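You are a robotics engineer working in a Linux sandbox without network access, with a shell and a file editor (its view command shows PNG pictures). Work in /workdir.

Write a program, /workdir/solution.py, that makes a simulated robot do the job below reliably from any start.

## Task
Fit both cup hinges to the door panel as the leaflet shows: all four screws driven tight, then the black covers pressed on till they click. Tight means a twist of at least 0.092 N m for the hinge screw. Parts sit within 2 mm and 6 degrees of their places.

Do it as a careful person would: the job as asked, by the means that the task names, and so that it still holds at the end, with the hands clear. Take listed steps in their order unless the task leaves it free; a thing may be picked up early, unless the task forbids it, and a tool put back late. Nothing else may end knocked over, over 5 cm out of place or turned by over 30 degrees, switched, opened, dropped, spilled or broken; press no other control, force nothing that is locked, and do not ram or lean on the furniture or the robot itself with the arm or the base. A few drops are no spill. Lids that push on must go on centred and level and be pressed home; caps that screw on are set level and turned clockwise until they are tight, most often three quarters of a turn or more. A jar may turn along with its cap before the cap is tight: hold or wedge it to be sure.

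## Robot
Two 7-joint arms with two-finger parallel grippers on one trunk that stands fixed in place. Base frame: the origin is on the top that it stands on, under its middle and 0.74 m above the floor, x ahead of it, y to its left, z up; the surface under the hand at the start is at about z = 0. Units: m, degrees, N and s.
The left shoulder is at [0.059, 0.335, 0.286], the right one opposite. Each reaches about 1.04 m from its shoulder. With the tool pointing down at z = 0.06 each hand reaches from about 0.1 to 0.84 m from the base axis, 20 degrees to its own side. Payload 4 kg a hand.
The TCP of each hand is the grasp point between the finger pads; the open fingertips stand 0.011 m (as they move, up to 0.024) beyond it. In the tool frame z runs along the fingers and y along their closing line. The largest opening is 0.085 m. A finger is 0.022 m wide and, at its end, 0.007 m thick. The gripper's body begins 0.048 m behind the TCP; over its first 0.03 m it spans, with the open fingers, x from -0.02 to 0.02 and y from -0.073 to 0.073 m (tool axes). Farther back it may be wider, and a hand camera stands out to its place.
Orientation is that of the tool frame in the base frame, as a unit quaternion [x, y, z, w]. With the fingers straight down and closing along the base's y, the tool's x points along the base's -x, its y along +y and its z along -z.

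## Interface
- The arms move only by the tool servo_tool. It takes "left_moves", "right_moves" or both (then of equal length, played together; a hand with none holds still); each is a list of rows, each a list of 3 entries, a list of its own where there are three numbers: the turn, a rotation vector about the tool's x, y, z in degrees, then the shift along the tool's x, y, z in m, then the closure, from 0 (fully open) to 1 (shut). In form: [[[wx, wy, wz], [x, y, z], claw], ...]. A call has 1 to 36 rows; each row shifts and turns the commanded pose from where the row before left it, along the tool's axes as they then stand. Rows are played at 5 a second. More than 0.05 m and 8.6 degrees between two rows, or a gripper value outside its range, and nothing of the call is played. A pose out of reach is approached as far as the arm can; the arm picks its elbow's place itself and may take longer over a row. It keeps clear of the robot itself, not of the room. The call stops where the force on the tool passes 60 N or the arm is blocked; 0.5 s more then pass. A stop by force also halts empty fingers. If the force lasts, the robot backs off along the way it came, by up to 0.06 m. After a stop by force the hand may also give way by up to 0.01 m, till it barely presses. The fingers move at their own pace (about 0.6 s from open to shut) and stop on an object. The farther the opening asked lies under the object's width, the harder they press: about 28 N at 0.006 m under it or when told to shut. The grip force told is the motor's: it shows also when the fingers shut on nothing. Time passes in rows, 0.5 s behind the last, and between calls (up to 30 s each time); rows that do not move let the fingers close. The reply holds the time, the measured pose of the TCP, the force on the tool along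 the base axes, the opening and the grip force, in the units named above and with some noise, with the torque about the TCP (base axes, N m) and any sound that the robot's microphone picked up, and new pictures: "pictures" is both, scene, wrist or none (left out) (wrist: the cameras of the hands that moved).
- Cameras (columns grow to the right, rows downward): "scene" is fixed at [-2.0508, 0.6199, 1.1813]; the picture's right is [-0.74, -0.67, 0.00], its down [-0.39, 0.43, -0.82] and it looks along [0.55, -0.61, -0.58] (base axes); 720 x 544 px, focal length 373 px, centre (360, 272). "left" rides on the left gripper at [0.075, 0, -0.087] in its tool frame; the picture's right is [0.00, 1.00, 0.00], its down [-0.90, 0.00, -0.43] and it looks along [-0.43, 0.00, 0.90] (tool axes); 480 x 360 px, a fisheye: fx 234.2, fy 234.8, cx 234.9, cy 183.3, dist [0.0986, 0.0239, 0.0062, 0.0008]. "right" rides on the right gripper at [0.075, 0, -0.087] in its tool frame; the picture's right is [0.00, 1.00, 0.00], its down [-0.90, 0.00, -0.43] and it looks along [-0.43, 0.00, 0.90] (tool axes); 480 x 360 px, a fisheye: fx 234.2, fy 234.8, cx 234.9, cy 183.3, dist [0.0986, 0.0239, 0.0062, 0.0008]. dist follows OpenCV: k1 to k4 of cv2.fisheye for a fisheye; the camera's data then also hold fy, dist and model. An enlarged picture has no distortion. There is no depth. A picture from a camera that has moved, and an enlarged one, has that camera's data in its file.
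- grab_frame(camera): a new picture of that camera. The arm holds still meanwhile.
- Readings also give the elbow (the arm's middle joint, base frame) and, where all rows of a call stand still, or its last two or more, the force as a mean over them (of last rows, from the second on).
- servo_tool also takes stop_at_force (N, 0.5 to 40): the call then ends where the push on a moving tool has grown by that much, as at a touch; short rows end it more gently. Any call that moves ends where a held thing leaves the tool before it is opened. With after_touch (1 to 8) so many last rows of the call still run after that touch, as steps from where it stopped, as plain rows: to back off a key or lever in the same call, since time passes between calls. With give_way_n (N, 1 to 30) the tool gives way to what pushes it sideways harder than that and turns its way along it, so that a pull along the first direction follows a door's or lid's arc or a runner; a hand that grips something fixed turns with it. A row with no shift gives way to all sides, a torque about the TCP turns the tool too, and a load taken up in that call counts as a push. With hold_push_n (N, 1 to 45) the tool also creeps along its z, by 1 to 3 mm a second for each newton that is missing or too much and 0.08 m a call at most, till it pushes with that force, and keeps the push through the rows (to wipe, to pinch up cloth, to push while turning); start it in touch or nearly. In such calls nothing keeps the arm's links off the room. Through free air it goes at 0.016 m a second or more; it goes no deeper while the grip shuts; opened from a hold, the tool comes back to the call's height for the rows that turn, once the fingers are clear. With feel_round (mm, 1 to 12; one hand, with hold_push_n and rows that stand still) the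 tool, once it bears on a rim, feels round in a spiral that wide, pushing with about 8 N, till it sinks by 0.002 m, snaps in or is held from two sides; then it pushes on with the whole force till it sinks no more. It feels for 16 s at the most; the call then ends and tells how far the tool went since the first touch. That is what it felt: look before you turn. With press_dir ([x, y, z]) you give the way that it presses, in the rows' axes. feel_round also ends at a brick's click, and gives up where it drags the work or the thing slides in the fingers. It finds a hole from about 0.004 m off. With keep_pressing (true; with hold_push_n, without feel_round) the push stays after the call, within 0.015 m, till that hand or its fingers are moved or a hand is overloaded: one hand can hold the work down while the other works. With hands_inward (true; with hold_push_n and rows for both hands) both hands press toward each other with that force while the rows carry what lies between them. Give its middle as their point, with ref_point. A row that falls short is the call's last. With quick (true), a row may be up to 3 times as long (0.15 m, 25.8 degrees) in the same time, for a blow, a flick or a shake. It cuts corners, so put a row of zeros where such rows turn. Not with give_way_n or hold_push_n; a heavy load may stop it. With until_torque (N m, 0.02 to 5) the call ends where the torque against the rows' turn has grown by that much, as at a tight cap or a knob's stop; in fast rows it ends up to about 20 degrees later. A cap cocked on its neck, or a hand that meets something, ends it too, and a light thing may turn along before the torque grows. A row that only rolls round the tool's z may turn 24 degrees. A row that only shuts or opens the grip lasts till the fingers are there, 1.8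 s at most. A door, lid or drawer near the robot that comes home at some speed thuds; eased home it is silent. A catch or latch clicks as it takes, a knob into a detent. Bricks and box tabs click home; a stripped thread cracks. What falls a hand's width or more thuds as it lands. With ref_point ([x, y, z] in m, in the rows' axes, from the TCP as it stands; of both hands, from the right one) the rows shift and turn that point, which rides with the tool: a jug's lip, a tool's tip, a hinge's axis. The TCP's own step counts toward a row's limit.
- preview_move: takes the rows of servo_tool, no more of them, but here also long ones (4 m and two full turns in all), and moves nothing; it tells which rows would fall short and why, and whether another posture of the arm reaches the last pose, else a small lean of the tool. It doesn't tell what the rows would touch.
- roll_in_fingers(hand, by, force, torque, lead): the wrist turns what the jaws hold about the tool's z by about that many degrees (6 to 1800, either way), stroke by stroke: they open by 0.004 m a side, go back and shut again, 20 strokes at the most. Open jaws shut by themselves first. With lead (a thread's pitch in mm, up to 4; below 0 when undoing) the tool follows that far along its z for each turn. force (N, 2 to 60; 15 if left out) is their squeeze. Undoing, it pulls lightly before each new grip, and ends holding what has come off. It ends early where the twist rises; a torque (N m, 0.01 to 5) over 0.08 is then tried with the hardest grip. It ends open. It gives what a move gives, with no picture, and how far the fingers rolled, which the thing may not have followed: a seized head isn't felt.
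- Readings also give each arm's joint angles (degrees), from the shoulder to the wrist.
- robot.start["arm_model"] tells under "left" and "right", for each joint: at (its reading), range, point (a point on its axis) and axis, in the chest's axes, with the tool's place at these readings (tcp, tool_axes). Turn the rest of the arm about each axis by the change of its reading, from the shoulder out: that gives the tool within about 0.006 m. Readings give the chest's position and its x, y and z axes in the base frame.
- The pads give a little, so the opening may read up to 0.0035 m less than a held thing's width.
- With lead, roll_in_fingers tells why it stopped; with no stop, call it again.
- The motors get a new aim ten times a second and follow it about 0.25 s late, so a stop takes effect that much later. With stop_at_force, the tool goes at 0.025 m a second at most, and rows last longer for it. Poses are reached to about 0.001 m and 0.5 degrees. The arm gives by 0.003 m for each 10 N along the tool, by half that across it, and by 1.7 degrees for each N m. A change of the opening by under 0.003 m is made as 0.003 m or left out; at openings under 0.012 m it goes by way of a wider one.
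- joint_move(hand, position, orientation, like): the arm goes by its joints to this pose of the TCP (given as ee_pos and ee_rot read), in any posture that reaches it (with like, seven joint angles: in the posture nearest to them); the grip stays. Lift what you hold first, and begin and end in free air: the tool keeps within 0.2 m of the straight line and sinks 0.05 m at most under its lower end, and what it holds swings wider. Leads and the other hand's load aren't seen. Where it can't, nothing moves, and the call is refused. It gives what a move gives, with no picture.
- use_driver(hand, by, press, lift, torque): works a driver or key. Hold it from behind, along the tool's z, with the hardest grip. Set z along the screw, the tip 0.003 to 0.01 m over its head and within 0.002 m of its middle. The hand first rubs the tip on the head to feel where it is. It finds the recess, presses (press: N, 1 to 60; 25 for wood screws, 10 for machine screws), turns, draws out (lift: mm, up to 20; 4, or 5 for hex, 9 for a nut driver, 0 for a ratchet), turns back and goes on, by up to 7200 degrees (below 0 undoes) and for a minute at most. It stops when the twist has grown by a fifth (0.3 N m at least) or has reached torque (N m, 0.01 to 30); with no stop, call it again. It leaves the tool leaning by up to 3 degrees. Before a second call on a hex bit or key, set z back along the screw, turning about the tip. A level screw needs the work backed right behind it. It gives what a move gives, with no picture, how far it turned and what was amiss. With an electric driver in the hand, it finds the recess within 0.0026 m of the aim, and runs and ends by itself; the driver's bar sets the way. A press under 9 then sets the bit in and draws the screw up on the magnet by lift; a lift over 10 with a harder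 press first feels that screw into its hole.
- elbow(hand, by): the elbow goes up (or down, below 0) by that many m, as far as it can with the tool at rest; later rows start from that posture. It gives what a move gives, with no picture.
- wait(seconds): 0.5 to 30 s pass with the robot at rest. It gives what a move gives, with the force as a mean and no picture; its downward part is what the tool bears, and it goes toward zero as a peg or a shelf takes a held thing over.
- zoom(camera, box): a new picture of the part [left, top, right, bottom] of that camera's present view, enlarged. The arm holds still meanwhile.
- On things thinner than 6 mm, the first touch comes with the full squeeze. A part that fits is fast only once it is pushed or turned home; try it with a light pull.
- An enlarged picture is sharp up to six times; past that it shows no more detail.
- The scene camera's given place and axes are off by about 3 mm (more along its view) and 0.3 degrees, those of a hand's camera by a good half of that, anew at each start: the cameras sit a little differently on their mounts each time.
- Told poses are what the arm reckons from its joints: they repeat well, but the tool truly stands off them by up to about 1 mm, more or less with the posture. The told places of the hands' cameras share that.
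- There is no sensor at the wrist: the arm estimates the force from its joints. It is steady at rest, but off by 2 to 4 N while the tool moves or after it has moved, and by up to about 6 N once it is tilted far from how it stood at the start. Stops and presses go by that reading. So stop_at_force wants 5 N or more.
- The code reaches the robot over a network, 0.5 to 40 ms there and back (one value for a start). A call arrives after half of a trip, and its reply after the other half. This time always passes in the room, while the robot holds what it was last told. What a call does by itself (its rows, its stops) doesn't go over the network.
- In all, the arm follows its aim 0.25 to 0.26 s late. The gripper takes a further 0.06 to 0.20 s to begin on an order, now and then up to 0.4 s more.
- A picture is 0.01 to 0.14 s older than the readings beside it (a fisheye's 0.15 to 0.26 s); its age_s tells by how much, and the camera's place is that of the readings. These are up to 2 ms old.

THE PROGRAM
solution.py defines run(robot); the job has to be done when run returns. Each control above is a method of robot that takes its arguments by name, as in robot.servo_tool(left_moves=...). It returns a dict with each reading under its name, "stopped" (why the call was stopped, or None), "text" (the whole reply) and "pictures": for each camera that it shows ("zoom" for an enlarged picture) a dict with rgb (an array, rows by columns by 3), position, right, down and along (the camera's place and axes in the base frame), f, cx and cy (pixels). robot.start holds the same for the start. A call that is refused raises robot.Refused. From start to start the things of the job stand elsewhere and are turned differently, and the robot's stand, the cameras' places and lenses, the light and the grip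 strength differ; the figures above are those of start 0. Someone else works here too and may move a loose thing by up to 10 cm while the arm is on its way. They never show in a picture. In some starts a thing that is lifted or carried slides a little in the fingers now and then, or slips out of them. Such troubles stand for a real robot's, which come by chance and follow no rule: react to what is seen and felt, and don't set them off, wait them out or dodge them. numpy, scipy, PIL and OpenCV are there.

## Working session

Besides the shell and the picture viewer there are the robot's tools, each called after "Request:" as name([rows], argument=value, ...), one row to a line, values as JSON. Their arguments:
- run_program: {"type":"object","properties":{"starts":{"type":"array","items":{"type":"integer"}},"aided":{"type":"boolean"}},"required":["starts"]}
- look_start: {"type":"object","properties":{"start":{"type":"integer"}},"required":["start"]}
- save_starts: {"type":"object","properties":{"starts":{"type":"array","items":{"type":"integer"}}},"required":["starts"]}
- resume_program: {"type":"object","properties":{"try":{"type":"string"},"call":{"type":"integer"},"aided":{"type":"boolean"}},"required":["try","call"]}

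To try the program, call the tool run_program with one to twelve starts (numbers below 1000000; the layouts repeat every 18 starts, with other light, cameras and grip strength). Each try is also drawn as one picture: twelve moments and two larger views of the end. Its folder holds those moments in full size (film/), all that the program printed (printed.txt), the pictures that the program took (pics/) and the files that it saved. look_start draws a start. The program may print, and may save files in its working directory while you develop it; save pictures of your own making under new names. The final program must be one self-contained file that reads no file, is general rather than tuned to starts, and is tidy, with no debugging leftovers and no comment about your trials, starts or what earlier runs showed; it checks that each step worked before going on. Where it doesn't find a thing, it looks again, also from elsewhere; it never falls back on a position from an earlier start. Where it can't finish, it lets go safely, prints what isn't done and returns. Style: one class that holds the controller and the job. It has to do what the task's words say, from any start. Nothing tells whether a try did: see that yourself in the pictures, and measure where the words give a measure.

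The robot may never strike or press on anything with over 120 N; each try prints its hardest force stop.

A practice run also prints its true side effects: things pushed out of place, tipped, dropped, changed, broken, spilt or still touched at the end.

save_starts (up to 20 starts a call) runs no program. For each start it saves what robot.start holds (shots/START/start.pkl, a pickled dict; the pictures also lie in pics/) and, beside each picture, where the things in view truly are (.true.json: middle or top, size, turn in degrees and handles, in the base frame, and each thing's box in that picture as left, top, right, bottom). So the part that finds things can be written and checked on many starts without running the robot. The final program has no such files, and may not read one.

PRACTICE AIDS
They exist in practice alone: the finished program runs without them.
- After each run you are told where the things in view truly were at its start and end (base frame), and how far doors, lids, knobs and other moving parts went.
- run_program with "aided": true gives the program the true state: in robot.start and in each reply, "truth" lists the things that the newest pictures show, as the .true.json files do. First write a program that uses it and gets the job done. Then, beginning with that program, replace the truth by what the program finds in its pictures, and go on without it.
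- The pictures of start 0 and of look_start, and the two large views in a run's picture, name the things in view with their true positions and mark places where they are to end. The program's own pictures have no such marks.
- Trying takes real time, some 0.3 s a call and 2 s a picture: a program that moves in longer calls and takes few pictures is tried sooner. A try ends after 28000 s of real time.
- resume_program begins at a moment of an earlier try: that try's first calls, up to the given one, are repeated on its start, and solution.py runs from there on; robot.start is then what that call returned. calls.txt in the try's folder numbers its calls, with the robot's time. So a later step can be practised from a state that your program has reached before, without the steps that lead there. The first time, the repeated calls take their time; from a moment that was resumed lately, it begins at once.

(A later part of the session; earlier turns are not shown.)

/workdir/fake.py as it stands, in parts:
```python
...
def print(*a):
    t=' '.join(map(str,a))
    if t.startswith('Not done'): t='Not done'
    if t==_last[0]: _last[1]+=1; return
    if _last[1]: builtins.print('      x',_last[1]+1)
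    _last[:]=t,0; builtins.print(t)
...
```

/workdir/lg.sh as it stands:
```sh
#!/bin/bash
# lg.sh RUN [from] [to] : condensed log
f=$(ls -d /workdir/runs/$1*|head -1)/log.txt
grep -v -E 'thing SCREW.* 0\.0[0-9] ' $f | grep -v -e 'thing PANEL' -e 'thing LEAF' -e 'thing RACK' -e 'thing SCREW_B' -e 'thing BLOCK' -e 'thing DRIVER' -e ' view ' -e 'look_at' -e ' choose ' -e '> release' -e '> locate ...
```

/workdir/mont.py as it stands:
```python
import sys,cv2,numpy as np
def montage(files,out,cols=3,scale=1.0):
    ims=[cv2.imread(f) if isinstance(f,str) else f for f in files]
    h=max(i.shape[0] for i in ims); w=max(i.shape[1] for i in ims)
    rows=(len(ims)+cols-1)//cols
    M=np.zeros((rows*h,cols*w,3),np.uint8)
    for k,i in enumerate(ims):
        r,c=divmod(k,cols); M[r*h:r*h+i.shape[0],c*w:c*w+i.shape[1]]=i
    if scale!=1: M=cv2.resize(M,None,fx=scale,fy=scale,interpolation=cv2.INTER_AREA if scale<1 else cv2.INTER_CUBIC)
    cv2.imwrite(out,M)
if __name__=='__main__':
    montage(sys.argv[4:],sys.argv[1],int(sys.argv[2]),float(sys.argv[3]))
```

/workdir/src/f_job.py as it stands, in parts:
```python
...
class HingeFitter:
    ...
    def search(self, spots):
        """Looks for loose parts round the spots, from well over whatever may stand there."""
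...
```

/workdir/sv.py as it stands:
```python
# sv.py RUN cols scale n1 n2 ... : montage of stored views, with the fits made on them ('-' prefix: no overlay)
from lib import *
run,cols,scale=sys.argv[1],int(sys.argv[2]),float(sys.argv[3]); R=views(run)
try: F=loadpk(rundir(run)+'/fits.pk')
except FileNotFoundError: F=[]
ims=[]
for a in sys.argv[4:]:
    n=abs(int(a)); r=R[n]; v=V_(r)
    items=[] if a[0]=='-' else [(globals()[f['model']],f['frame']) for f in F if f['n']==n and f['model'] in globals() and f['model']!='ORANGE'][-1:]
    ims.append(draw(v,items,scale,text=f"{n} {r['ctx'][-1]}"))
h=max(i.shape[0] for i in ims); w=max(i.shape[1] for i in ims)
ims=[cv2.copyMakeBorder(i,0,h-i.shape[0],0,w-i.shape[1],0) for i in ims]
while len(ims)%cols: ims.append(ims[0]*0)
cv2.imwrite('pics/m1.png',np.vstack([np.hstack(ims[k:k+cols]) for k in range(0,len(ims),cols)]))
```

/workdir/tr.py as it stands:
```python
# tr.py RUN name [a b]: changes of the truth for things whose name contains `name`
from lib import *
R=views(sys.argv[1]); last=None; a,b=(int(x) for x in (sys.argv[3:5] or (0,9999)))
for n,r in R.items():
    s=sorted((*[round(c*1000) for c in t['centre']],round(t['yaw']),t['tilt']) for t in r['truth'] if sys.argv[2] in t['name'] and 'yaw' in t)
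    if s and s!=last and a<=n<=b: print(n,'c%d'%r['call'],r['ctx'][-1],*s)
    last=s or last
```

```bash
cd /workdir && cat > cov.py <<'EOF'
import re,sys,glob
for d in sorted(glob.glob('runs/'+sys.argv[1]+'*')):
    L=open(d+'/log.txt').read().split('\n'); on=False; out=[]
    for i,l in enumerate(L):
        if '> fit_cover' in l: on=True
        if not on: continue
        if 'refine joined' in l: pan=re.search(r'\(.*?\) \S+',l).group(0)
        if 'feel True' in l and 'stop' not in L[i+1][:0] and '* servo_tool stop:  ' in L[i+1]:
            F=[]; j=i+1
            while '* servo_tool' in L[j]:
                F.append(re.search(r'F \[.*?, .*?, (.*?)\]',L[j]).group(1)+('S' if 'snap' in L[j] else '')); z=re.search(r'\(\S+ \S+ (\S+)\|',L[j]).group(1); j+=1
            print(d[-2:],l[:7],'panel',pan,'load',l.split('load')[1],'F',F[-2:],'zend',z)
EOF
python cov.py 027 | cut -c1-200; python tr.py 027_start59 cover 110 135; python tr.py 027_start59 'cup hinge' 100 135;  python tr.py 027_start59 'hinge screw' 100 135
```

```text
59  889.5  panel (360.5 565.2 0.0|-0.7 0.0 0.0) 0.37 load  (427.6 479.3 20.1|-1.0 0.1 -0.1) F ['16.1', '18.6S'] zend 37.4
59  979.2  panel (360.0 565.5 0.0|-1.0 0.0 0.0) 0.37 load  (430.2 649.0 20.6|-180.0 0.0 0.0) F ['34.3', '0.0'] zend 37.6
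59 1023.2  panel (359.6 565.7 0.0|-1.0 0.0 0.0) 0.40 load  (429.4 649.4 20.5|-180.0 -0.1 0.0) F ['34.3', '-0.9'] zend 38.1
59 1102.2  panel (359.8 565.4 0.0|-0.9 0.0 0.0) 0.38 load  (429.4 650.0 20.7|-180.0 0.2 -0.2) F ['35.3', '-0.4'] zend 37.5
59 1147.3  panel (359.5 566.0 0.0|-0.8 0.0 0.0) 0.40 load  (427.4 650.1 20.2|-179.9 -0.0 -0.3) F ['35.4', '-1.1'] zend 38.0
59 1214.2  panel (359.6 565.7 0.0|-0.7 0.0 0.0) 0.36 load  (429.5 649.4 20.7|-179.7 0.2 -0.1) F ['36.2', '-0.7'] zend 37.2
59 1259.6  panel (359.7 565.9 0.0|-0.7 0.0 0.0) 0.39 load  (429.6 651.1 21.0|-179.5 -0.3 -0.3) F ['34.5', '-1.1'] zend 38.0
63  775.1  panel (332.0 82.3 0.0|-0.3 0.0 0.0) 0.41 load  (399.5 -2.8 19.8|179.1 0.2 -0.3) F ['20.1', '20.3S'] zend 37.5
63  865.9  panel (331.4 82.4 0.0|-0.4 0.0 0.0) 0.44 load  (400.0 167.1 19.6|-0.1 0.2 0.1) F ['20.5', '22.1S'] zend 37.5
65  850.7  panel (347.1 57.2 0.0|7.0 0.0 0.0) 0.31 load  (424.9 -18.7 19.1|7.0 -0.1 -0.3) F ['20.7', '21.0S'] zend 37.2
65  905.3  panel (345.9 58.1 0.0|6.4 0.0 0.0) 0.36 load  (404.4 150.3 19.2|7.2 -0.1 -0.0) F ['17.9', '20.7S'] zend 37.4
67 1071.4  panel (370.1 137.6 0.0|-4.5 0.0 0.0) 0.36 load  (431.7 47.4 18.7|175.0 -0.2 -0.2) F ['21.9', '22.4S'] zend 41.1
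67 1182.1  panel (370.6 138.1 0.0|-4.7 0.0 0.0) 0.39 load  (445.7 217.4 19.1|-3.9 -0.0 0.0) F ['21.0', '23.8S'] zend 37.2
69 1019.9  panel (333.5 107.0 0.0|4.8 0.0 0.0) 0.35 load  (409.2 27.9 19.3|4.1 0.0 0.0) F ['37.4', '-1.3'] zend 35.5
69 1060.2  panel (332.9 108.5 0.0|4.6 0.0 0.0) 0.35 load  (407.6 28.9 20.0|4.5 -0.2 -0.1) F ['35.4', '-1.2'] zend 37.6
69 1139.6  panel (332.5 108.8 0.0|4.5 0.0 0.0) 0.35 load  (407.7 28.8 19.7|3.8 -0.3 -0.0) F ['20.4', '21.0S'] zend 38.9
69 1238.7  panel (333.4 109.0 0.0|4.2 0.0 0.0) 0.41 load  (395.2 198.8 19.9|4.4 0.1 0.1) F ['19.5', '21.4S'] zend 37.4
70  856.6  panel (362.8 71.8 0.0|1.7 0.0 0.0) 0.43 load  (433.0 -11.7 19.3|1.8 -0.1 -0.3) F ['20.7', '23.0S'] zend 37.7
71  990.3  panel (355.4 63.7 0.0|-0.1 0.0 0.0) 0.36 load  (423.2 -21.3 19.1|-179.4 -0.3 0.0) F ['20.6', '20.2S'] zend 37.0
71 1052.5  panel (355.8 63.7 0.0|-0.2 0.0 0.0) 0.36 load  (423.9 148.1 20.0|-0.1 -0.0 -0.3) F ['21.7', '22.7S'] zend 38.0
112 c519 locate (253, 287, 5, -95, 0) (353, 655, 23, -30, 0)
113 c529 locate_load (253, 287, 5, -95, 0) (414, 479, 99, 89, 0)
116 c560 locate (253, 287, 5, -95, 0) (427, 480, 23, 89, 0)
117 c579 locate (351, 656, 23, 30, 0) (427, 480, 23, 89, 0)
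118 c589 locate_load (416, 650, 98, 91, 0) (427, 480, 23, 89, 0)
121 c627 locate_load (416, 650, 101, 89, 2) (427, 480, 23, 89, 0)
124 c676 locate (349, 656, 23, 90, 0) (426, 480, 23, 89, 0)
125 c686 locate_load (416, 650, 98, 90, 0) (426, 480, 23, 89, 0)
126 c687 locate_panel (415, 650, 98, 90, 0) (426, 480, 23, 89, 0)
128 c725 locate_load (415, 649, 102, 90, 1) (427, 480, 23, 89, 0)
131 c774 locate (351, 657, 23, 60, 0) (427, 480, 23, 89, 0)
132 c784 locate_load (415, 651, 98, 90, 0) (427, 480, 23, 89, 0)
135 c813 locate_load (415, 650, 102, 91, 3) (427, 480, 23, 89, 0)
116 c560 locate (436, 479, 44, -91, 0) (438, 649, 44, -92, 0)
121 c627 locate_load (436, 479, 44, -91, 0) (438, 649, 44, -91, 0)
128 c725 locate_load (436, 480, 44, -91, 0) (437, 650, 44, -91, 0)
135 c813 locate_load (436, 480, 44, -91, 0) (438, 650, 44, -91, 0)
100 c456 locate_load (426, 457, 15, -111, 0) (427, 502, 15, 97, 0) (429, 627, 15, 101, 0)
101 c461 locate_load (426, 457, 15, -111, 0) (427, 502, 15, 97, 0) (429, 627, 15, 101, 0) (429, 672, 25, 129, 0)
102 c462 locate_load (426, 457, 15, -111, 0) (427, 502, 15, 97, 0) (429, 627, 15, 101, 0)
103 c463 locate_panel (426, 457, 15, -111, 0) (427, 502, 15, 97, 0) (429, 627, 15, 101, 0) (429, 672, 25, 129, 0)
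106 c477 locate_load (426, 457, 15, -111, 0) (427, 502, 15, 97, 0) (429, 627, 15, 101, 0) (429, 672, 15, 98, 0)
107 c478 locate_load (426, 457, 15, -111, 0) (427, 502, 15, 97, 0) (429, 627, 15, 101, 0)
118 c589 locate_load (426, 457, 15, -111, 0) (427, 502, 15, 97, 0) (429, 627, 15, 101, 0) (429, 672, 15, 98, 0)
121 c627 locate_load (426, 457, 15, -111, 0) (427, 502, 15, 97, 0) (428, 627, 15, 101, 0) (429, 672, 15, 98, 0)
124 c676 locate (426, 457, 15, -111, 0) (426, 502, 15, 98, 0) (428, 627, 15, 101, 0)
125 c686 locate_load (426, 457, 15, -111, 0) (426, 502, 15, 98, 0) (428, 627, 15, 101, 0) (428, 672, 15, 98, 0)
128 c725 locate_load (426, 457, 15, -111, 0) (426, 502, 15, 98, 0) (428, 627, 15, 102, 0) (428, 672, 15, 98, 0)
135 c813 locate_load (426, 458, 15, -111, 0) (427, 503, 15, 98, 0) (428, 628, 15, 102, 0) (428, 673, 15, 98, 0)
```

```bash
cd /workdir && python sv.py 027_start59 4 0.8 118 119 120 121 122 123 114 115 && ls runs/027_start59 runs/027_start59/film
```

```text
Traceback (most recent call last):
  File "/workdir/sv.py", line 10, in <module>
    ims.append(draw(v,items,scale,text=f"{n} {r['ctx'][-1]}"))
               ~~~~^^^^^^^^^^^^^^^^^^^^^^^^^^^^^^^^^^^^^^^^^^
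  File "/workdir/lib.py", line 9, in draw
    p,_,_=outline(m,f,view,others)
          ~~~~~~~^^^^^^^^^^^^^^^^^
  File "/workdir/src/d_match.py", line 39, in outline
    first, second = [((eye - model.points) * normal).sum(1) > 0 for normal in model.normals]
                                                                              ^^^^^^^^^^^^^
AttributeError: 'function' object has no attribute 'normals'
```

View /workdir/pics/m1.png

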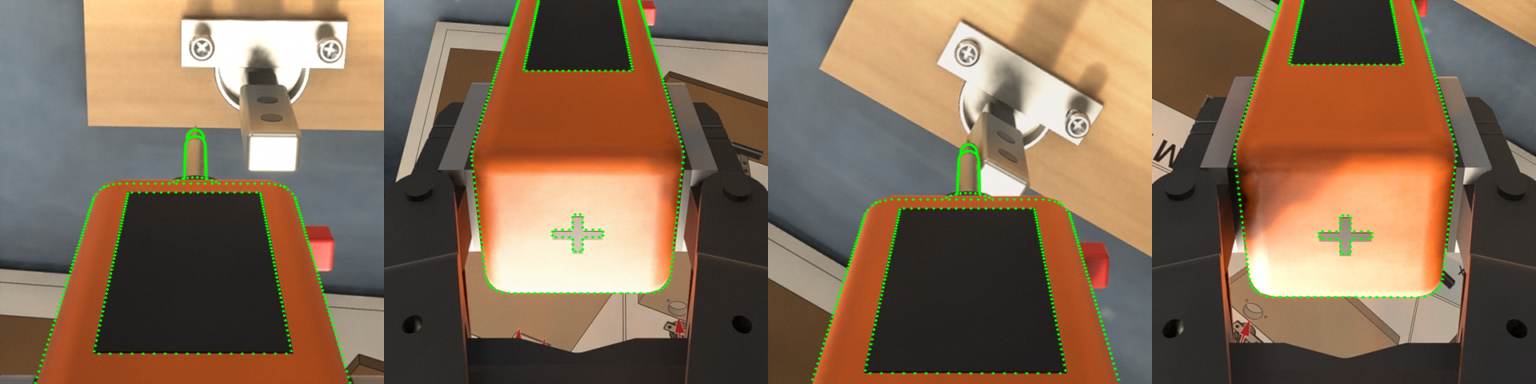

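```bash
cd /workdir && sed -i "s/f\['model'\]!='ORANGE'/f['model'] not in ('ORANGE','joined')/" sv.py && python sv.py 027_start59 4 0.8 113 -114 -115 118 -119 -120 121 -123 && ls runs/027_start59 runs/027_start59/film
```

```text
runs/027_start59:
calls.txt
film
film.png
fits.pk
log.txt
pics
printed.txt
solution.py
views.pk

runs/027_start59/film:
00_0s.png
01_43s.png
02_99s.png
03_148s.png
04_205s.png
05_288s.png
06_402s.png
07_562s.png
08_814s.png
09_952s.png
10_1117s.png
11_1287s.png
```

View /workdir/pics/m1.png

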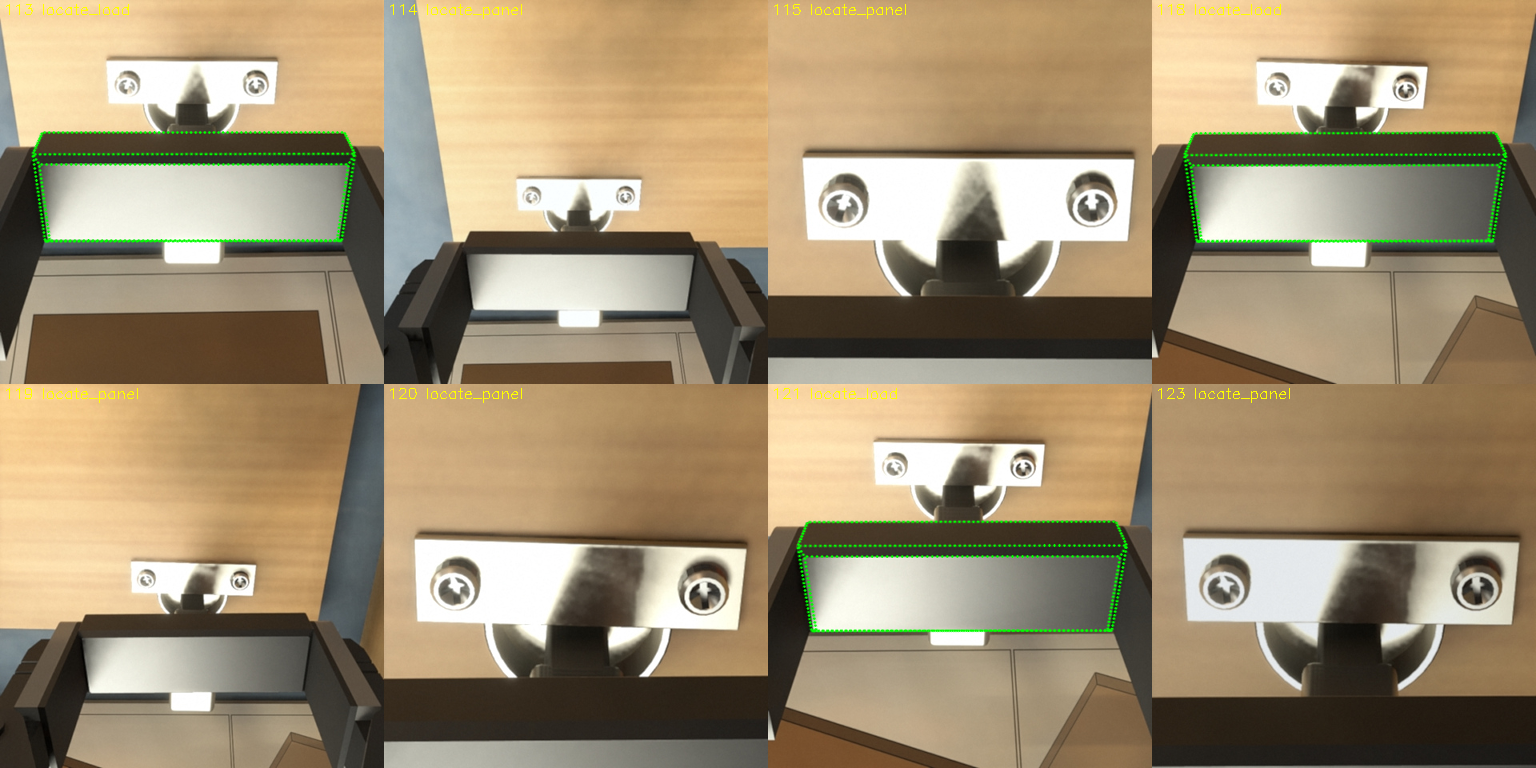

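```bash
cd /workdir && W=150 ./lg.sh 027_start64 70 200 | grep -v thing | head -60; python tr.py 027_start64 'cup hinge' 20 50; python tr.py 027_start64 'laminated' 20 50
```

```text
 76.0 c57 at l (403.4 -184.8 116.9|73 0) J [47, 53, -21, 62, 18, 68, 40]
 76.0 c58 fit v28 match HINGE (399.9 -193.6 0.0|73.2 0.0 0.0) 0.53
 76.0 c58 fit v28 refine HINGE (399.9 -193.6 0.9|73.2 -0.6 0.1) 0.57
 76.0 c58 fit v28 refine HINGE (399.9 -193.6 0.7|73.2 -0.5 0.1) 0.57
 76.0 c58 fit v28 refine HINGE (399.8 -193.6 0.8|73.2 -0.6 0.1) 0.57
 82.4 c60 feel False (402.4 -183.6 53.2|73 -0) F [1.4, -1.5, 0.5] load None
 87.8 c63 hold True (9.8 0.0 52.2|180.0 0.0 180.0) off (0.2 0.0 -0.2|0.0 0.0 0.0) open 0.0173
 90.7 c65 at l (489.6 -72.9 118.7|6 0) J [26, 53, -37, 69, 31, 68, 111]
 90.7 c66 fit v29 best_shift HINGE (487.7 -73.0 49.8|6.4 -4.0 -0.1) 0.36
 90.7 c66 hold True (1.9 0.3 68.9|-180.0 4.0 -180.0) off (8.1 0.3 -16.9|-0.0 -4.0 0.0) open 0.0173
 90.7 c68 fit v31 best_shift joined (385.3 62.7 0.0|6.6 0.0 0.0) 0.67
 90.7 c68 fit v31 refine joined (385.3 63.0 0.0|6.6 0.0 0.0) 0.65
 95.8 c70 feel False (479.2 -12.0 89.2|7 4) F [1.0, 0.2, -2.1] load (472.2 -12.2 20.6|6.6 0.2 0.2)
 98.1 c72 hover True (478.1 -11.7 89.7|7 4) F [2.2, -0.5, -3.0] load (471.7 -12.6 21.1|6.7 -0.2 -0.4)
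 99.7 c73 * servo_tool stop: row 5 (left hand): c (478.1 -11.7 84.9|7 4) F [1.1, 0.2, 0.6]
 100.8 c74 feel True (478.1 -11.7 84.9|7 4) F [0.8, 0.3, 0.4] load (471.6 -12.6 16.3|6.7 -0.1 -0.3)
 103.1 c75 !! TROUBLE in insert : the hinge did not go in
 103.1 c75 > fit_hinge l the right hinge
 105.9 c78 at l (471.9 47.6 134.7|7 4) J [10, 44, -41, 86, 27, 64, 118]
 105.9 c79 fit v32 best_shift HINGE (465.3 46.8 65.7|6.6 0.8 -0.1) 0.35
 105.9 c79 hold True (1.6 0.1 69.3|-180.0 3.3 -180.0) off (8.4 0.1 -17.3|-0.0 -3.3 0.0) open 0.0167
 105.9 c81 fit v34 best_shift joined (385.1 62.2 0.0|6.9 0.0 0.0) 0.69
 105.9 c81 fit v34 refine joined (385.1 62.3 0.0|6.9 0.0 0.0) 0.66
 111.8 c83 feel False (477.1 -11.8 90.3|7 4) F [2.6, -2.1, -1.8] load (471.2 -12.3 21.3|6.6 0.2 0.1)
 112.9 c84 hover True (478.1 -11.9 90.2|7 3) F [0.6, -3.5, -1.9] load (472.3 -12.4 21.2|7.1 0.1 0.1)
 114.5 c85 * servo_tool stop: row 5 (left hand): c (477.8 -12.0 85.1|7 3) F [-0.4, 0.0, -0.4]
 115.7 c86 feel True (477.8 -12.0 85.1|7 3) F [-0.7, -0.1, -0.7] load (472.2 -12.5 16.1|7.1 -0.0 0.1)
 118.0 c87 !! TROUBLE in insert : the hinge did not go in
 118.0 c87 > fit_hinge l the right hinge
 120.7 c90 at l (484.7 -71.8 135.8|7 3) J [25, 53, -38, 66, 28, 72, 112]
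 120.7 c91 fit v35 best_shift HINGE (478.3 -72.9 65.8|7.0 2.2 -0.3) 0.34
 120.7 c91 hold True (2.6 0.0 70.3|180.0 0.9 180.0) off (7.4 0.0 -18.3|0.0 -0.9 -0.0) open 0.0167
 120.7 c93 fit v37 best_shift joined (385.3 62.9 0.0|6.6 0.0 0.0) 0.67
 120.7 c93 fit v37 refine joined (385.3 63.2 0.0|6.6 0.0 0.0) 0.62
 126.5 c95 feel False (476.8 -11.9 91.9|7 1) F [1.1, -1.4, 0.5] load (473.1 -12.2 21.7|6.7 0.0 0.1)
 127.7 c96 hover True (476.0 -11.9 90.9|6 1) F [2.8, -0.6, -0.8] load (472.3 -12.2 20.7|6.1 0.0 0.0)
 129.5 c97 * servo_tool stop: row 6 (left hand): c (475.5 -12.4 85.1|6 1) F [0.7, -1.8, 1.6]
 130.6 c98 feel True (475.5 -12.1 85.2|6 1) F [0.5, -3.1, 1.4] load (471.6 -12.6 15.0|6.1 0.1 -0.1)
 132.9 c99 !! TROUBLE in insert : the hinge did not go in
 132.9 c99 > fit_hinge l the right hinge
 135.7 c102 at l (468.7 48.1 136.5|7 1) J [10, 42, -40, 89, 29, 60, 115]
 135.7 c103 fit v38 best_shift HINGE (464.4 47.1 66.7|6.7 1.3 -0.3) 0.36
 135.7 c103 hold True (3.1 -0.2 69.9|180.0 -0.3 180.0) off (6.9 -0.2 -17.9|0.0 0.3 -0.0) open 0.0167
 135.7 c105 fit v40 best_shift joined (385.2 62.3 0.0|6.9 0.0 0.0) 0.71
 135.7 c105 fit v40 refine joined (385.2 62.4 0.0|6.9 0.0 0.0) 0.69
 141.6 c107 feel False (475.8 -12.3 91.1|7 -0) F [0.5, -1.3, -0.4] load (473.0 -12.7 21.2|7.1 0.1 0.1)
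 142.8 c108 hover True (475.7 -12.3 90.8|7 -0) F [0.4, 0.2, 0.2] load (472.9 -12.7 20.9|6.5 0.1 0.1)
 144.7 c109 * servo_tool stop: row 7 (left hand): c (476.3 -12.2 86.5|7 -0) F [0.2, 0.5, -0.8]
 145.8 c110 feel True (476.4 -12.2 86.5|7 -0) F [0.2, 0.8, -0.8] load (473.6 -12.6 16.6|6.5 0.1 0.1)
 148.1 c111 !! TROUBLE in insert : the hinge did not go in
 148.1 c111 > start_afresh l
 148.1 c111 >> put_aside l
 148.1 c111 >>> set_down l
 151.1 c114 at l (388.9 -27.5 152.4|0 -0) J [22, 40, -42, 91, 30, 61, 108]
 156.3 c116 feel False (388.0 -27.9 91.2|0 -0) F [1.9, -1.1, 0.7] load (385.3 -28.1 21.3|0.1 -0.1 -0.0)
 157.5 c117 hover True (388.0 -28.2 92.4|-0 -0) F [1.3, -2.2, -1.0] load (385.3 -28.4 22.5|-0.3 -0.1 0.0)
 159.4 c118 * servo_tool stop: row 7 (left hand): c (388.1 -28.0 90.8|-0 -0) F [0.0, -0.9, -0.6]
 160.5 c119 feel True (388.2 -28.1 90.8|-0 -0) F [0.2, -0.9, -0.4] load (385.4 -28.3 20.9|-0.3 0.1 0.0)
 172.6 c123 at l (265.4 630.6 350.5|-125 0) J [-42, 7, 16, 91, -2, 82, 3]
 172.6 c123 > fit_hinge l the right hinge
29 c66 locate_load (482, -74, 86, -84, 13) (556, -211, 38, 119, 0)
32 c79 locate_load (462, 46, 103, -84, 9) (556, -211, 38, 119, 0)
35 c91 locate_load (475, -74, 104, -83, 10) (556, -211, 38, 119, 0)
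38 c103 locate_load (460, 46, 104, -84, 12) (556, -211, 38, 119, 0)
41 c129 locate (388, -29, 56, -91, 0) (556, -211, 38, 119, 0)
42 c137 locate_load (479, -73, 104, -84, 1) (556, -211, 38, 119, 0)
45 c147 fit_hinge (474, -13, 44, -84, 3) (556, -211, 38, 119, 0)
47 c168 locate_load (459, 97, 105, -83, 0) (474, -13, 44, -84, 3)
48 c169 locate_panel (459, 98, 105, -83, 0) (474, -13, 44, -84, 3)
50 c183 fit_hinge (455, 156, 44, -83, 3) (474, -13, 44, -84, 3)
```

```bash
cd /workdir && cat src/d_match.py | sed -n 1,175p; for s in 66 67; do grep -E 'best_shift HINGE|hold True|TROUBLE' runs/027_start$s/log.txt | head -12 | cut -c1-150; python tr.py 027_start$s 'cup hinge' 20 50 | head -8; done
```

```text
# ---------------------------------------------------------------- matching models to pictures

def edge_field(rgb, blur):
    """Per pixel, the doubled direction of the colour gradient as a vector that is about 1 long
    on the crest of any clear edge, whatever its contrast."""
    light = np.log(rgb.astype(np.float32) + 25)
    soft = cv2.GaussianBlur(light, (0, 0), blur) - 0.7 * cv2.GaussianBlur(light, (0, 0), 2 * blur)
    across, along = cv2.Sobel(soft, -1, 1, 0), cv2.Sobel(soft, -1, 0, 1)
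    field = np.dstack([(across ** 2 - along ** 2).sum(2), (2 * across * along).sum(2)])
    strength = np.sqrt(np.hypot(field[..., 0], field[..., 1]))
    reach = 2 * int(np.ceil(1.5 * blur)) + 1
    crest = cv2.dilate(strength, np.ones((reach, reach), np.uint8))
    floor = 1.5 * np.median(strength) + 0.12 / blur
    return field / (crest ** 2 + np.float32(floor ** 2))[..., None]


def edges_of(view, blur):
    if blur not in view.fields:
        view.fields[blur] = edge_field(view.rgb, blur) * (1 - view.blind[..., None])
    return view.fields[blur]


def hidden(points, eye, bodies):
    """Which points lie behind one of the convex bodies, seen from the eye."""
    behind = np.zeros(len(points), bool)
    for faces in bodies:
        outside = points @ faces[:, :3].T + faces[:, 3] + 0.05 * MM
        slope = (eye - points) @ faces[:, :3].T
        crossing = -outside / np.where(np.abs(slope) < 1e-9, 1e-9, slope)
        enter, leave = np.where(slope < 0, crossing, 0).max(1), np.where(slope >= 0, crossing, 1).min(1)
        behind |= np.minimum(leave, 1) > np.maximum(enter, 0)
    return behind


def outline(model, frame, view, others=()):
    """The model's edge points that a view can show; others are (model, frame) in the way."""
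    eye = apply(inverse(frame), view.frame[:3, 3])
    first, second = [((eye - model.points) * normal).sum(1) > 0 for normal in model.normals]
    index = np.flatnonzero((first != second) | (first & model.sharp))
    index = index[~hidden(model.points[index], eye, model.bodies)]
    for other, place in others:
        into = inverse(place) @ frame
        index = index[~hidden(apply(into, model.points[index]), apply(into, eye), other.bodies)]
    return model.points[index], model.steps[index], model.weights[index]


def doubled(steps, weights):
    """What edge_field holds on edges that run along the steps, times their length and weight."""
    x, y = steps[..., 0], steps[..., 1]
    return np.stack([y * y - x * x, -2 * x * y], -1) * (weights / (np.hypot(x, y) + 1e-9))[..., None]


def sample(image, pixels):
    pixels = pixels.astype(np.float32)
    return cv2.remap(image, pixels[..., 0], pixels[..., 1], cv2.INTER_LINEAR)


def in_picture(view, pixels):
    inside = ((pixels > 2) & (pixels < np.array(view.rgb.shape[1::-1]) - 3)).all(-1)
    column, row = np.moveaxis(np.where(inside[..., None], pixels, 0).astype(int), -1, 0)
    return inside & (view.blind[row, column] == 0)


def agreement(model, frame, views, blur, others=(), share=0.7):
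    """A function that tells, from 0 to 1, how well the model fits the views near this frame.
    It counts against the fit if less than the given share of the model is in the pictures."""
    seen, total, whole = [], 0.0, 0.0
    for view in views:
        points, steps, weights = outline(model, frame, view, others)
        pixels = project(view, apply(frame, points))
        wanted = doubled(project(view, apply(frame, points + steps)) - pixels, weights)
        shown, lengths = in_picture(view, pixels), np.linalg.norm(wanted, axis=1)
        total, whole = total + lengths[shown].sum(), whole + lengths.sum()
        if shown.any():
            seen.append((view, points[shown], wanted[shown]))

    def score(at):
        return sum((sample(edges_of(view, blur), project(view, apply(at, points))[None])[0] * wanted).sum()
                   for view, points, wanted in seen) / max(total, share * whole, 1e-9)
    return score


def refine(model, frame, views, freedom='xyZ', axes=np.eye(4), others=(), blurs=(3, 1.5), share=0.7):
    """Slides and turns the model till it fits best. Small letters of freedom shift it along the
    given axes, capitals turn it about them. Gives the frame and the agreement."""
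    radius = np.linalg.norm(model.points - model.middle, axis=1).max()
    pixel = np.linalg.norm(apply(frame, model.middle) - views[0].frame[:3, 3]) / views[0].focus[0]
    twists = np.eye(6)[['xyzXYZ'.index(letter) for letter in freedom]].reshape(-1, 2, 3)
    twists = twists @ axes[:3, :3].T * [[pixel], [1.5 * pixel / radius]]

    def moved(amounts):
        shift, turn = np.tensordot(amounts, twists, 1)
        step = np.eye(4)
        step[:3, :3] = cv2.Rodrigues(turn)[0]
        step[:3, 3] = shift + pivot - step[:3, :3] @ pivot
        return step @ frame

    for blur in blurs:
        score, pivot = agreement(model, frame, views, blur, others, share), apply(frame, model.middle)
        simplex = np.vstack([np.zeros(len(twists)), np.eye(len(twists)) * blur])
        best = optimize.minimize(lambda amounts: -score(moved(amounts)), simplex[0], method='Nelder-Mead',
                                 options=dict(initial_simplex=simplex, xatol=0.1 * blur, fatol=1e-3))
        frame = moved(best.x)
    return frame, -best.fun


def flatten(view, plane, reach, step):
    """The view as a square map of the plane round its origin, and where it has no picture."""
    count = int(reach / step)
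    x, y = np.meshgrid(*[np.arange(-count, count + 1) * step] * 2)
    pixels = project(view, apply(plane, np.dstack([x, y, 0 * x])))
    shrink = np.linalg.norm(pixels[count, count + 1] - pixels[count, count])
    rgb = cv2.GaussianBlur(view.rgb, (0, 0), 0.4 * shrink) if shrink > 1.5 else view.rgb
    return sample(rgb, pixels), ~in_picture(view, pixels)


def scan(model, frames, view, plane, reach, step, count):
    """Slides the model, in each of the frames, over the plane by up to reach.
    Gives the best few frames."""
    into = inverse(plane)
    eye = apply(into, view.frame[:3, 3])

    def cast(points):
        return (eye + (points - eye) * (eye[2] / (eye[2] - points[:, 2:])))[:, :2] / step

    stencils = []
    for frame in frames:
        points, steps, weights = outline(model, frame, view)
        spots = cast(apply(into @ frame, points))
        stencils.append((spots, doubled(cast(apply(into @ frame, points + steps)) - spots, weights)))
    size = int(max(np.abs(spots).max(initial=0) for spots, _ in stencils)) + 2
    rgb, blank = flatten(view, plane, reach + size * step, step)
    field = edge_field(rgb, 1.2)
    field[ndimage.binary_dilation(blank, iterations=4)] = 0
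    scores = []
    for spots, wanted in stencils:
        stencil = np.zeros((2 * size + 1, 2 * size + 1, 2), np.float32)
        column, row = (np.rint(spots).astype(int) + size).T
        np.add.at(stencil, (row, column), wanted / (np.linalg.norm(wanted, axis=1).sum() + 1e-9))
        scores.append(cv2.matchTemplate(field, stencil, cv2.TM_CCORR))
    scores = np.array(scores)
    crests = np.argwhere(scores == ndimage.maximum_filter(scores, (5, 9, 9), mode=('wrap', 'nearest', 'nearest')))
    crests = crests[np.argsort(-scores[tuple(crests.T)])[:count]]
    half = scores.shape[1] // 2
    return [shifted(frames[k], plane[:3, :2] @ [column - half, row - half] * step) for k, row, column in crests]


def best_fit(fits):
    return max(fits, key=lambda fit: fit[1], default=(None, 0.0))


def best_shift(model, frame, shifts, views, freedom, blurs=(3, 1.5), **options):
    """Refines the model from those few of the shifts in which it fits best."""
    score = agreement(model, frame, views, blurs[0], options.get('others', ()), 0)
    guesses = sorted((shifted(frame, shift) for shift in shifts), key=score)[-4:]
    return best_fit(refine(model, guess, views, freedom, blurs=blurs, **options) for guess in guesses)


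def footing(model, frame):
    """The frame on its support under a thing at rest."""
    return frame @ inverse(model.rest)


def sightings(model, point, yaw, view, reach, step, count):
    """Frames in which the model, at rest near a point of its support, might be what the view shows."""
    frames = [placed(point, yaw + turn) @ model.rest for turn in model.turns]
    return scan(getattr(model, 'coarse', model), frames, view, placed(point + UP * model.level), reach, step, count)


def match(model, frame, view, reach):
    """The best frame, and its agreement, of a model that is slid and turned on its support."""
    ground = footing(model, frame)
    guesses = sightings(model, ground[:3, 3], heading(ground[:3, 0]), view, reach, model.grain, 6)
    return best_fit(refine(model, guess, [view], blurs=(2.5, 1.5), share=model.share) for guess in guesses)
  86.4 c63      hold True (10.2 0.0 51.7|180.0 0.0 180.0) off (-0.2 0.0 0.3|0.0 0.0 0.0) open 0.0169
  92.2 c66      fit v29 best_shift HINGE (417.6 -80.2 66.2|-1.3 0.0 -0.2) 0.51 from (417.4 -80.2 66.1|-1.3 0.1 -0.2)
  92.2 c66      hold True (10.0 -0.1 51.7|-180.0 0.1 -180.0) off (-0.0 -0.1 0.3|-0.0 -0.1 0.0) open 0.0169
 133.7 c89      hold True (4.7 0.0 53.0|0.0 20.0 180.0) off (-0.3 0.0 0.0|-0.0 0.0 -0.0) open 0.0169
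 140.0 c94      fit v34 best_shift HINGE (418.2 92.0 63.0|-1.6 -0.9 0.3) 0.40 from (420.9 91.4 66.2|-1.6 -0.1 0.3)
 140.0 c94      hold True (3.3 -0.4 56.9|-0.0 20.8 180.0) off (-3.0 0.4 -3.2|0.0 -0.8 -0.0) open 0.0169
 153.2 c103  !! TROUBLE in insert : the hinge did not go in
 156.0 c107     fit v37 best_shift HINGE (421.8 91.0 66.7|-1.5 -0.3 -0.0) 0.39 from (421.6 91.0 66.5|-1.5 0.1 -0.0)
 156.0 c107     hold True (3.4 -0.4 56.7|-0.0 21.2 180.0) off (-2.7 0.4 -3.1|0.0 -1.2 -0.0) open 0.0169
 168.1 c115  !! TROUBLE in insert : the hinge did not go in
 170.8 c119     fit v40 best_shift HINGE (422.2 90.7 66.6|-1.5 0.2 -0.1) 0.38 from (422.1 90.7 66.5|-1.5 0.1 -0.1)
 170.8 c119     hold True (3.5 -0.4 56.6|-0.0 21.1 180.0) off (-2.7 0.4 -3.0|0.0 -1.1 -0.0) open 0.0169
29 c66 locate_load (418, -79, 103, -91, 0) (478, -229, 38, 0, 0)
32 c77 fit_hinge (421, -18, 44, -92, 3) (478, -229, 38, 0, 0)
34 c94 locate_load (421, -18, 44, -92, 3) (422, 92, 104, -91, 0)
37 c107 locate_load (421, -18, 44, -92, 3) (426, 91, 108, -91, 1)
40 c119 locate_load (421, -18, 44, -92, 3) (427, 91, 107, -91, 2)
43 c131 locate_load (421, -18, 44, -92, 3) (426, 90, 107, -91, 1)
46 c158 locate (336, 67, 56, -119, 0) (421, -18, 44, -92, 3)
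47 c166 locate_load (379, 153, 104, -91, 0) (421, -18, 44, -92, 3)
  97.6 c65      hold True (-0.1 -10.0 52.4|90.0 0.0 180.0) off (0.0 -0.1 -0.4|0.0 0.0 0.0) open 0.0137
 100.2 c68      fit v29 best_shift HINGE (491.4 50.1 68.1|-3.5 -0.0 -1.3) 0.37 from (490.9 50.2 65.7|-3.5 -0.0 -0.3)
 100.2 c68      hold True (-0.1 -9.5 50.0|90.0 -0.0 179.1) off (0.5 -0.1 2.0|0.0 0.0 -0.9) open 0.0137
 112.5 c76   !! TROUBLE in insert : the hinge did not go in
 115.2 c80      fit v32 best_shift HINGE (397.4 53.9 60.7|-3.6 -0.0 1.0) 0.45 from (397.6 54.1 67.6|-3.6 -0.0 0.3)
 115.2 c80      hold True (-0.4 -9.7 56.9|90.0 0.0 179.7) off (0.3 -0.4 -4.9|-0.0 -0.0 -0.3) open 0.0137
 150.1 c102     hold True (9.8 0.0 52.1|180.0 0.0 180.0) off (0.2 0.0 -0.1|0.0 0.0 0.0) open 0.0172
 155.1 c105     fit v37 best_shift HINGE (453.8 162.8 46.3|-3.8 0.7 0.1) 0.17 from (449.4 160.8 65.6|-3.8 0.3 0.1)
 168.5 c112  !! TROUBLE in fit_hinge : the hinge did not sit well in the fingers
 207.7 c138     hold True (31.8 0.0 44.9|180.0 -46.0 180.0) off (-0.0 0.0 0.1|0.0 0.0 0.0) open 0.0168
 214.9 c143     fit v45 best_shift HINGE1 (450.1 159.5 66.2|-4.1 -0.9 -0.2) 0.37 from (450.2 159.5 66.5|-4.1 -0.2 -0.2)
 214.9 c143     hold True (32.1 -0.1 45.0|-180.0 -45.3 180.0) off (-0.1 -0.1 -0.2|-0.0 -0.7 0.0) open 0.0168
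29 c68 locate_load (189, 39, 38, 120, 0) (491, 50, 103, -94, 1)
30 c69 locate_panel (189, 39, 38, 120, 0) (491, 50, 104, -94, 1)
32 c80 locate_load (189, 39, 38, 120, 0) (397, 53, 97, -94, 0)
35 c90 fit_hinge (189, 39, 38, 120, 0) (444, 50, 44, -94, 3)
37 c105 locate_load (444, 50, 44, -94, 3) (450, 161, 69, -94, 22)
38 c119 locate (415, 7, 35, -131, 91) (444, 50, 44, -94, 3)
45 c143 locate_load (444, 50, 44, -94, 3) (450, 159, 104, -93, 1)
48 c154 fit_hinge (444, 50, 44, -94, 3) (455, 220, 44, -93, 3)
```

```bash
cd /workdir && python sv.py 027_start64 4 0.8 29 32 35 38 -29 -32 42 47
```

```text
(no output)
```

View /workdir/pics/m1.png

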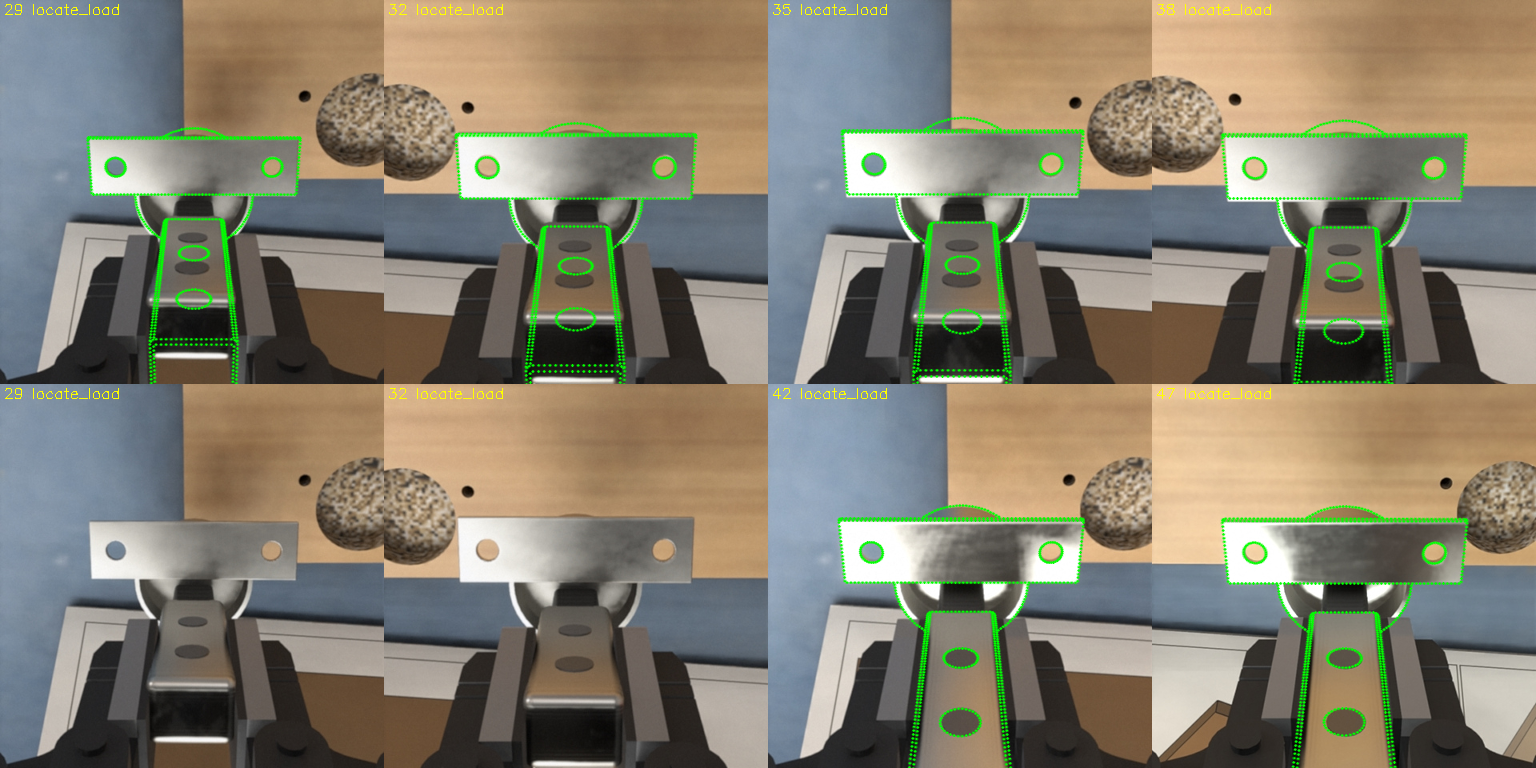

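```bash
cd /workdir && python sv.py 027_start66 4 0.8 34 -34 37 43 && cp pics/m1.png pics/a.png && python sv.py 027_start67 4 0.8 29 37 38 -38 && python -c "
import cv2,numpy as np
cv2.imwrite('pics/m1.png',np.vstack([cv2.imread('pics/a.png'),cv2.imread('pics/m1.png')]))"; cat lib.py
```

```text
import glob,pickle,time,json,os,sys
for f in sorted(glob.glob('/workdir/src/[a-m]_*.py')): exec(compile(open(f).read(),f,'exec'))
from mont import montage
np.set_printoptions(precision=4,suppress=True,linewidth=170)
def old(run,n): return as_view(pickle.load(open(glob.glob(f'runs/{run}*/v{n:03d}_*.pkl')[0],'rb'))['pic'])
def draw(view,items,scale=2,others=(),text=''):
    im=cv2.resize(view.rgb[...,::-1],None,fx=scale,fy=scale,interpolation=cv2.INTER_CUBIC)
    for k,(m,f) in enumerate(items):
        p,_,_=outline(m,f,view,others)
        for u in (project(view,apply(f,p))+0.5)*scale-0.5:
            if abs(u).max()<5000: cv2.circle(im,(int(u[0]*16),int(u[1]*16)),12,(0,255,0),-1,cv2.LINE_AA,4)
    cv2.putText(im,text,(3,14),0,0.5,(0,255,255),1)
    return im
def desc(f): return (f[:3,3]*1000).round(2).tolist(), Rotation.from_matrix(f[:3,:3]).as_euler('ZYX',degrees=True).round(1).tolist()
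def rec(run): return pickle.load(open(glob.glob(f'runs/{run}*/views.pkl')[0],'rb'))
def ground(v,z,px=(240,240)):
    d=v.frame[:3,:3]@np.array([*((np.array(px)-v.centre)/v.focus),1]); return v.frame[:3,3]+d*(z-v.frame[2,3])/d[2]
def truth(V,name):
    return list({tuple(t['centre']):t for v in V for t in v['truth'] if t['name'].startswith(name)}.values())
def loadpk(path):
    out=[]
    with open(path,'rb') as f:
        while True:
            try: out.append(pickle.load(f))
            except EOFError: return out
def rundir(run): return sorted(glob.glob(f'/workdir/runs/{run}*'))[0]
def views(run):
    R={r['n']:r for r in loadpk(rundir(run)+'/views.pk')}
    return R
def V_(r,mask=True,load=False):
    front=[(fingers(round(r['opening']/MM)),r['tool'])] if mask else []
    if load and r['load']: front.append((globals()[r['load']],r['tool']@r['hold']))
    return as_view({**r['pic'],'rgb':cv2.imdecode(r['pic']['rgb'],1)[...,::-1]},r['cam'] if 'cam' in r else told_camera(r['pic'])@placed(r['offset']),front)
RUNS=lambda p:[d[len('/workdir/runs/'):] for d in sorted(glob.glob('/workdir/runs/'+p+'*'))]
```

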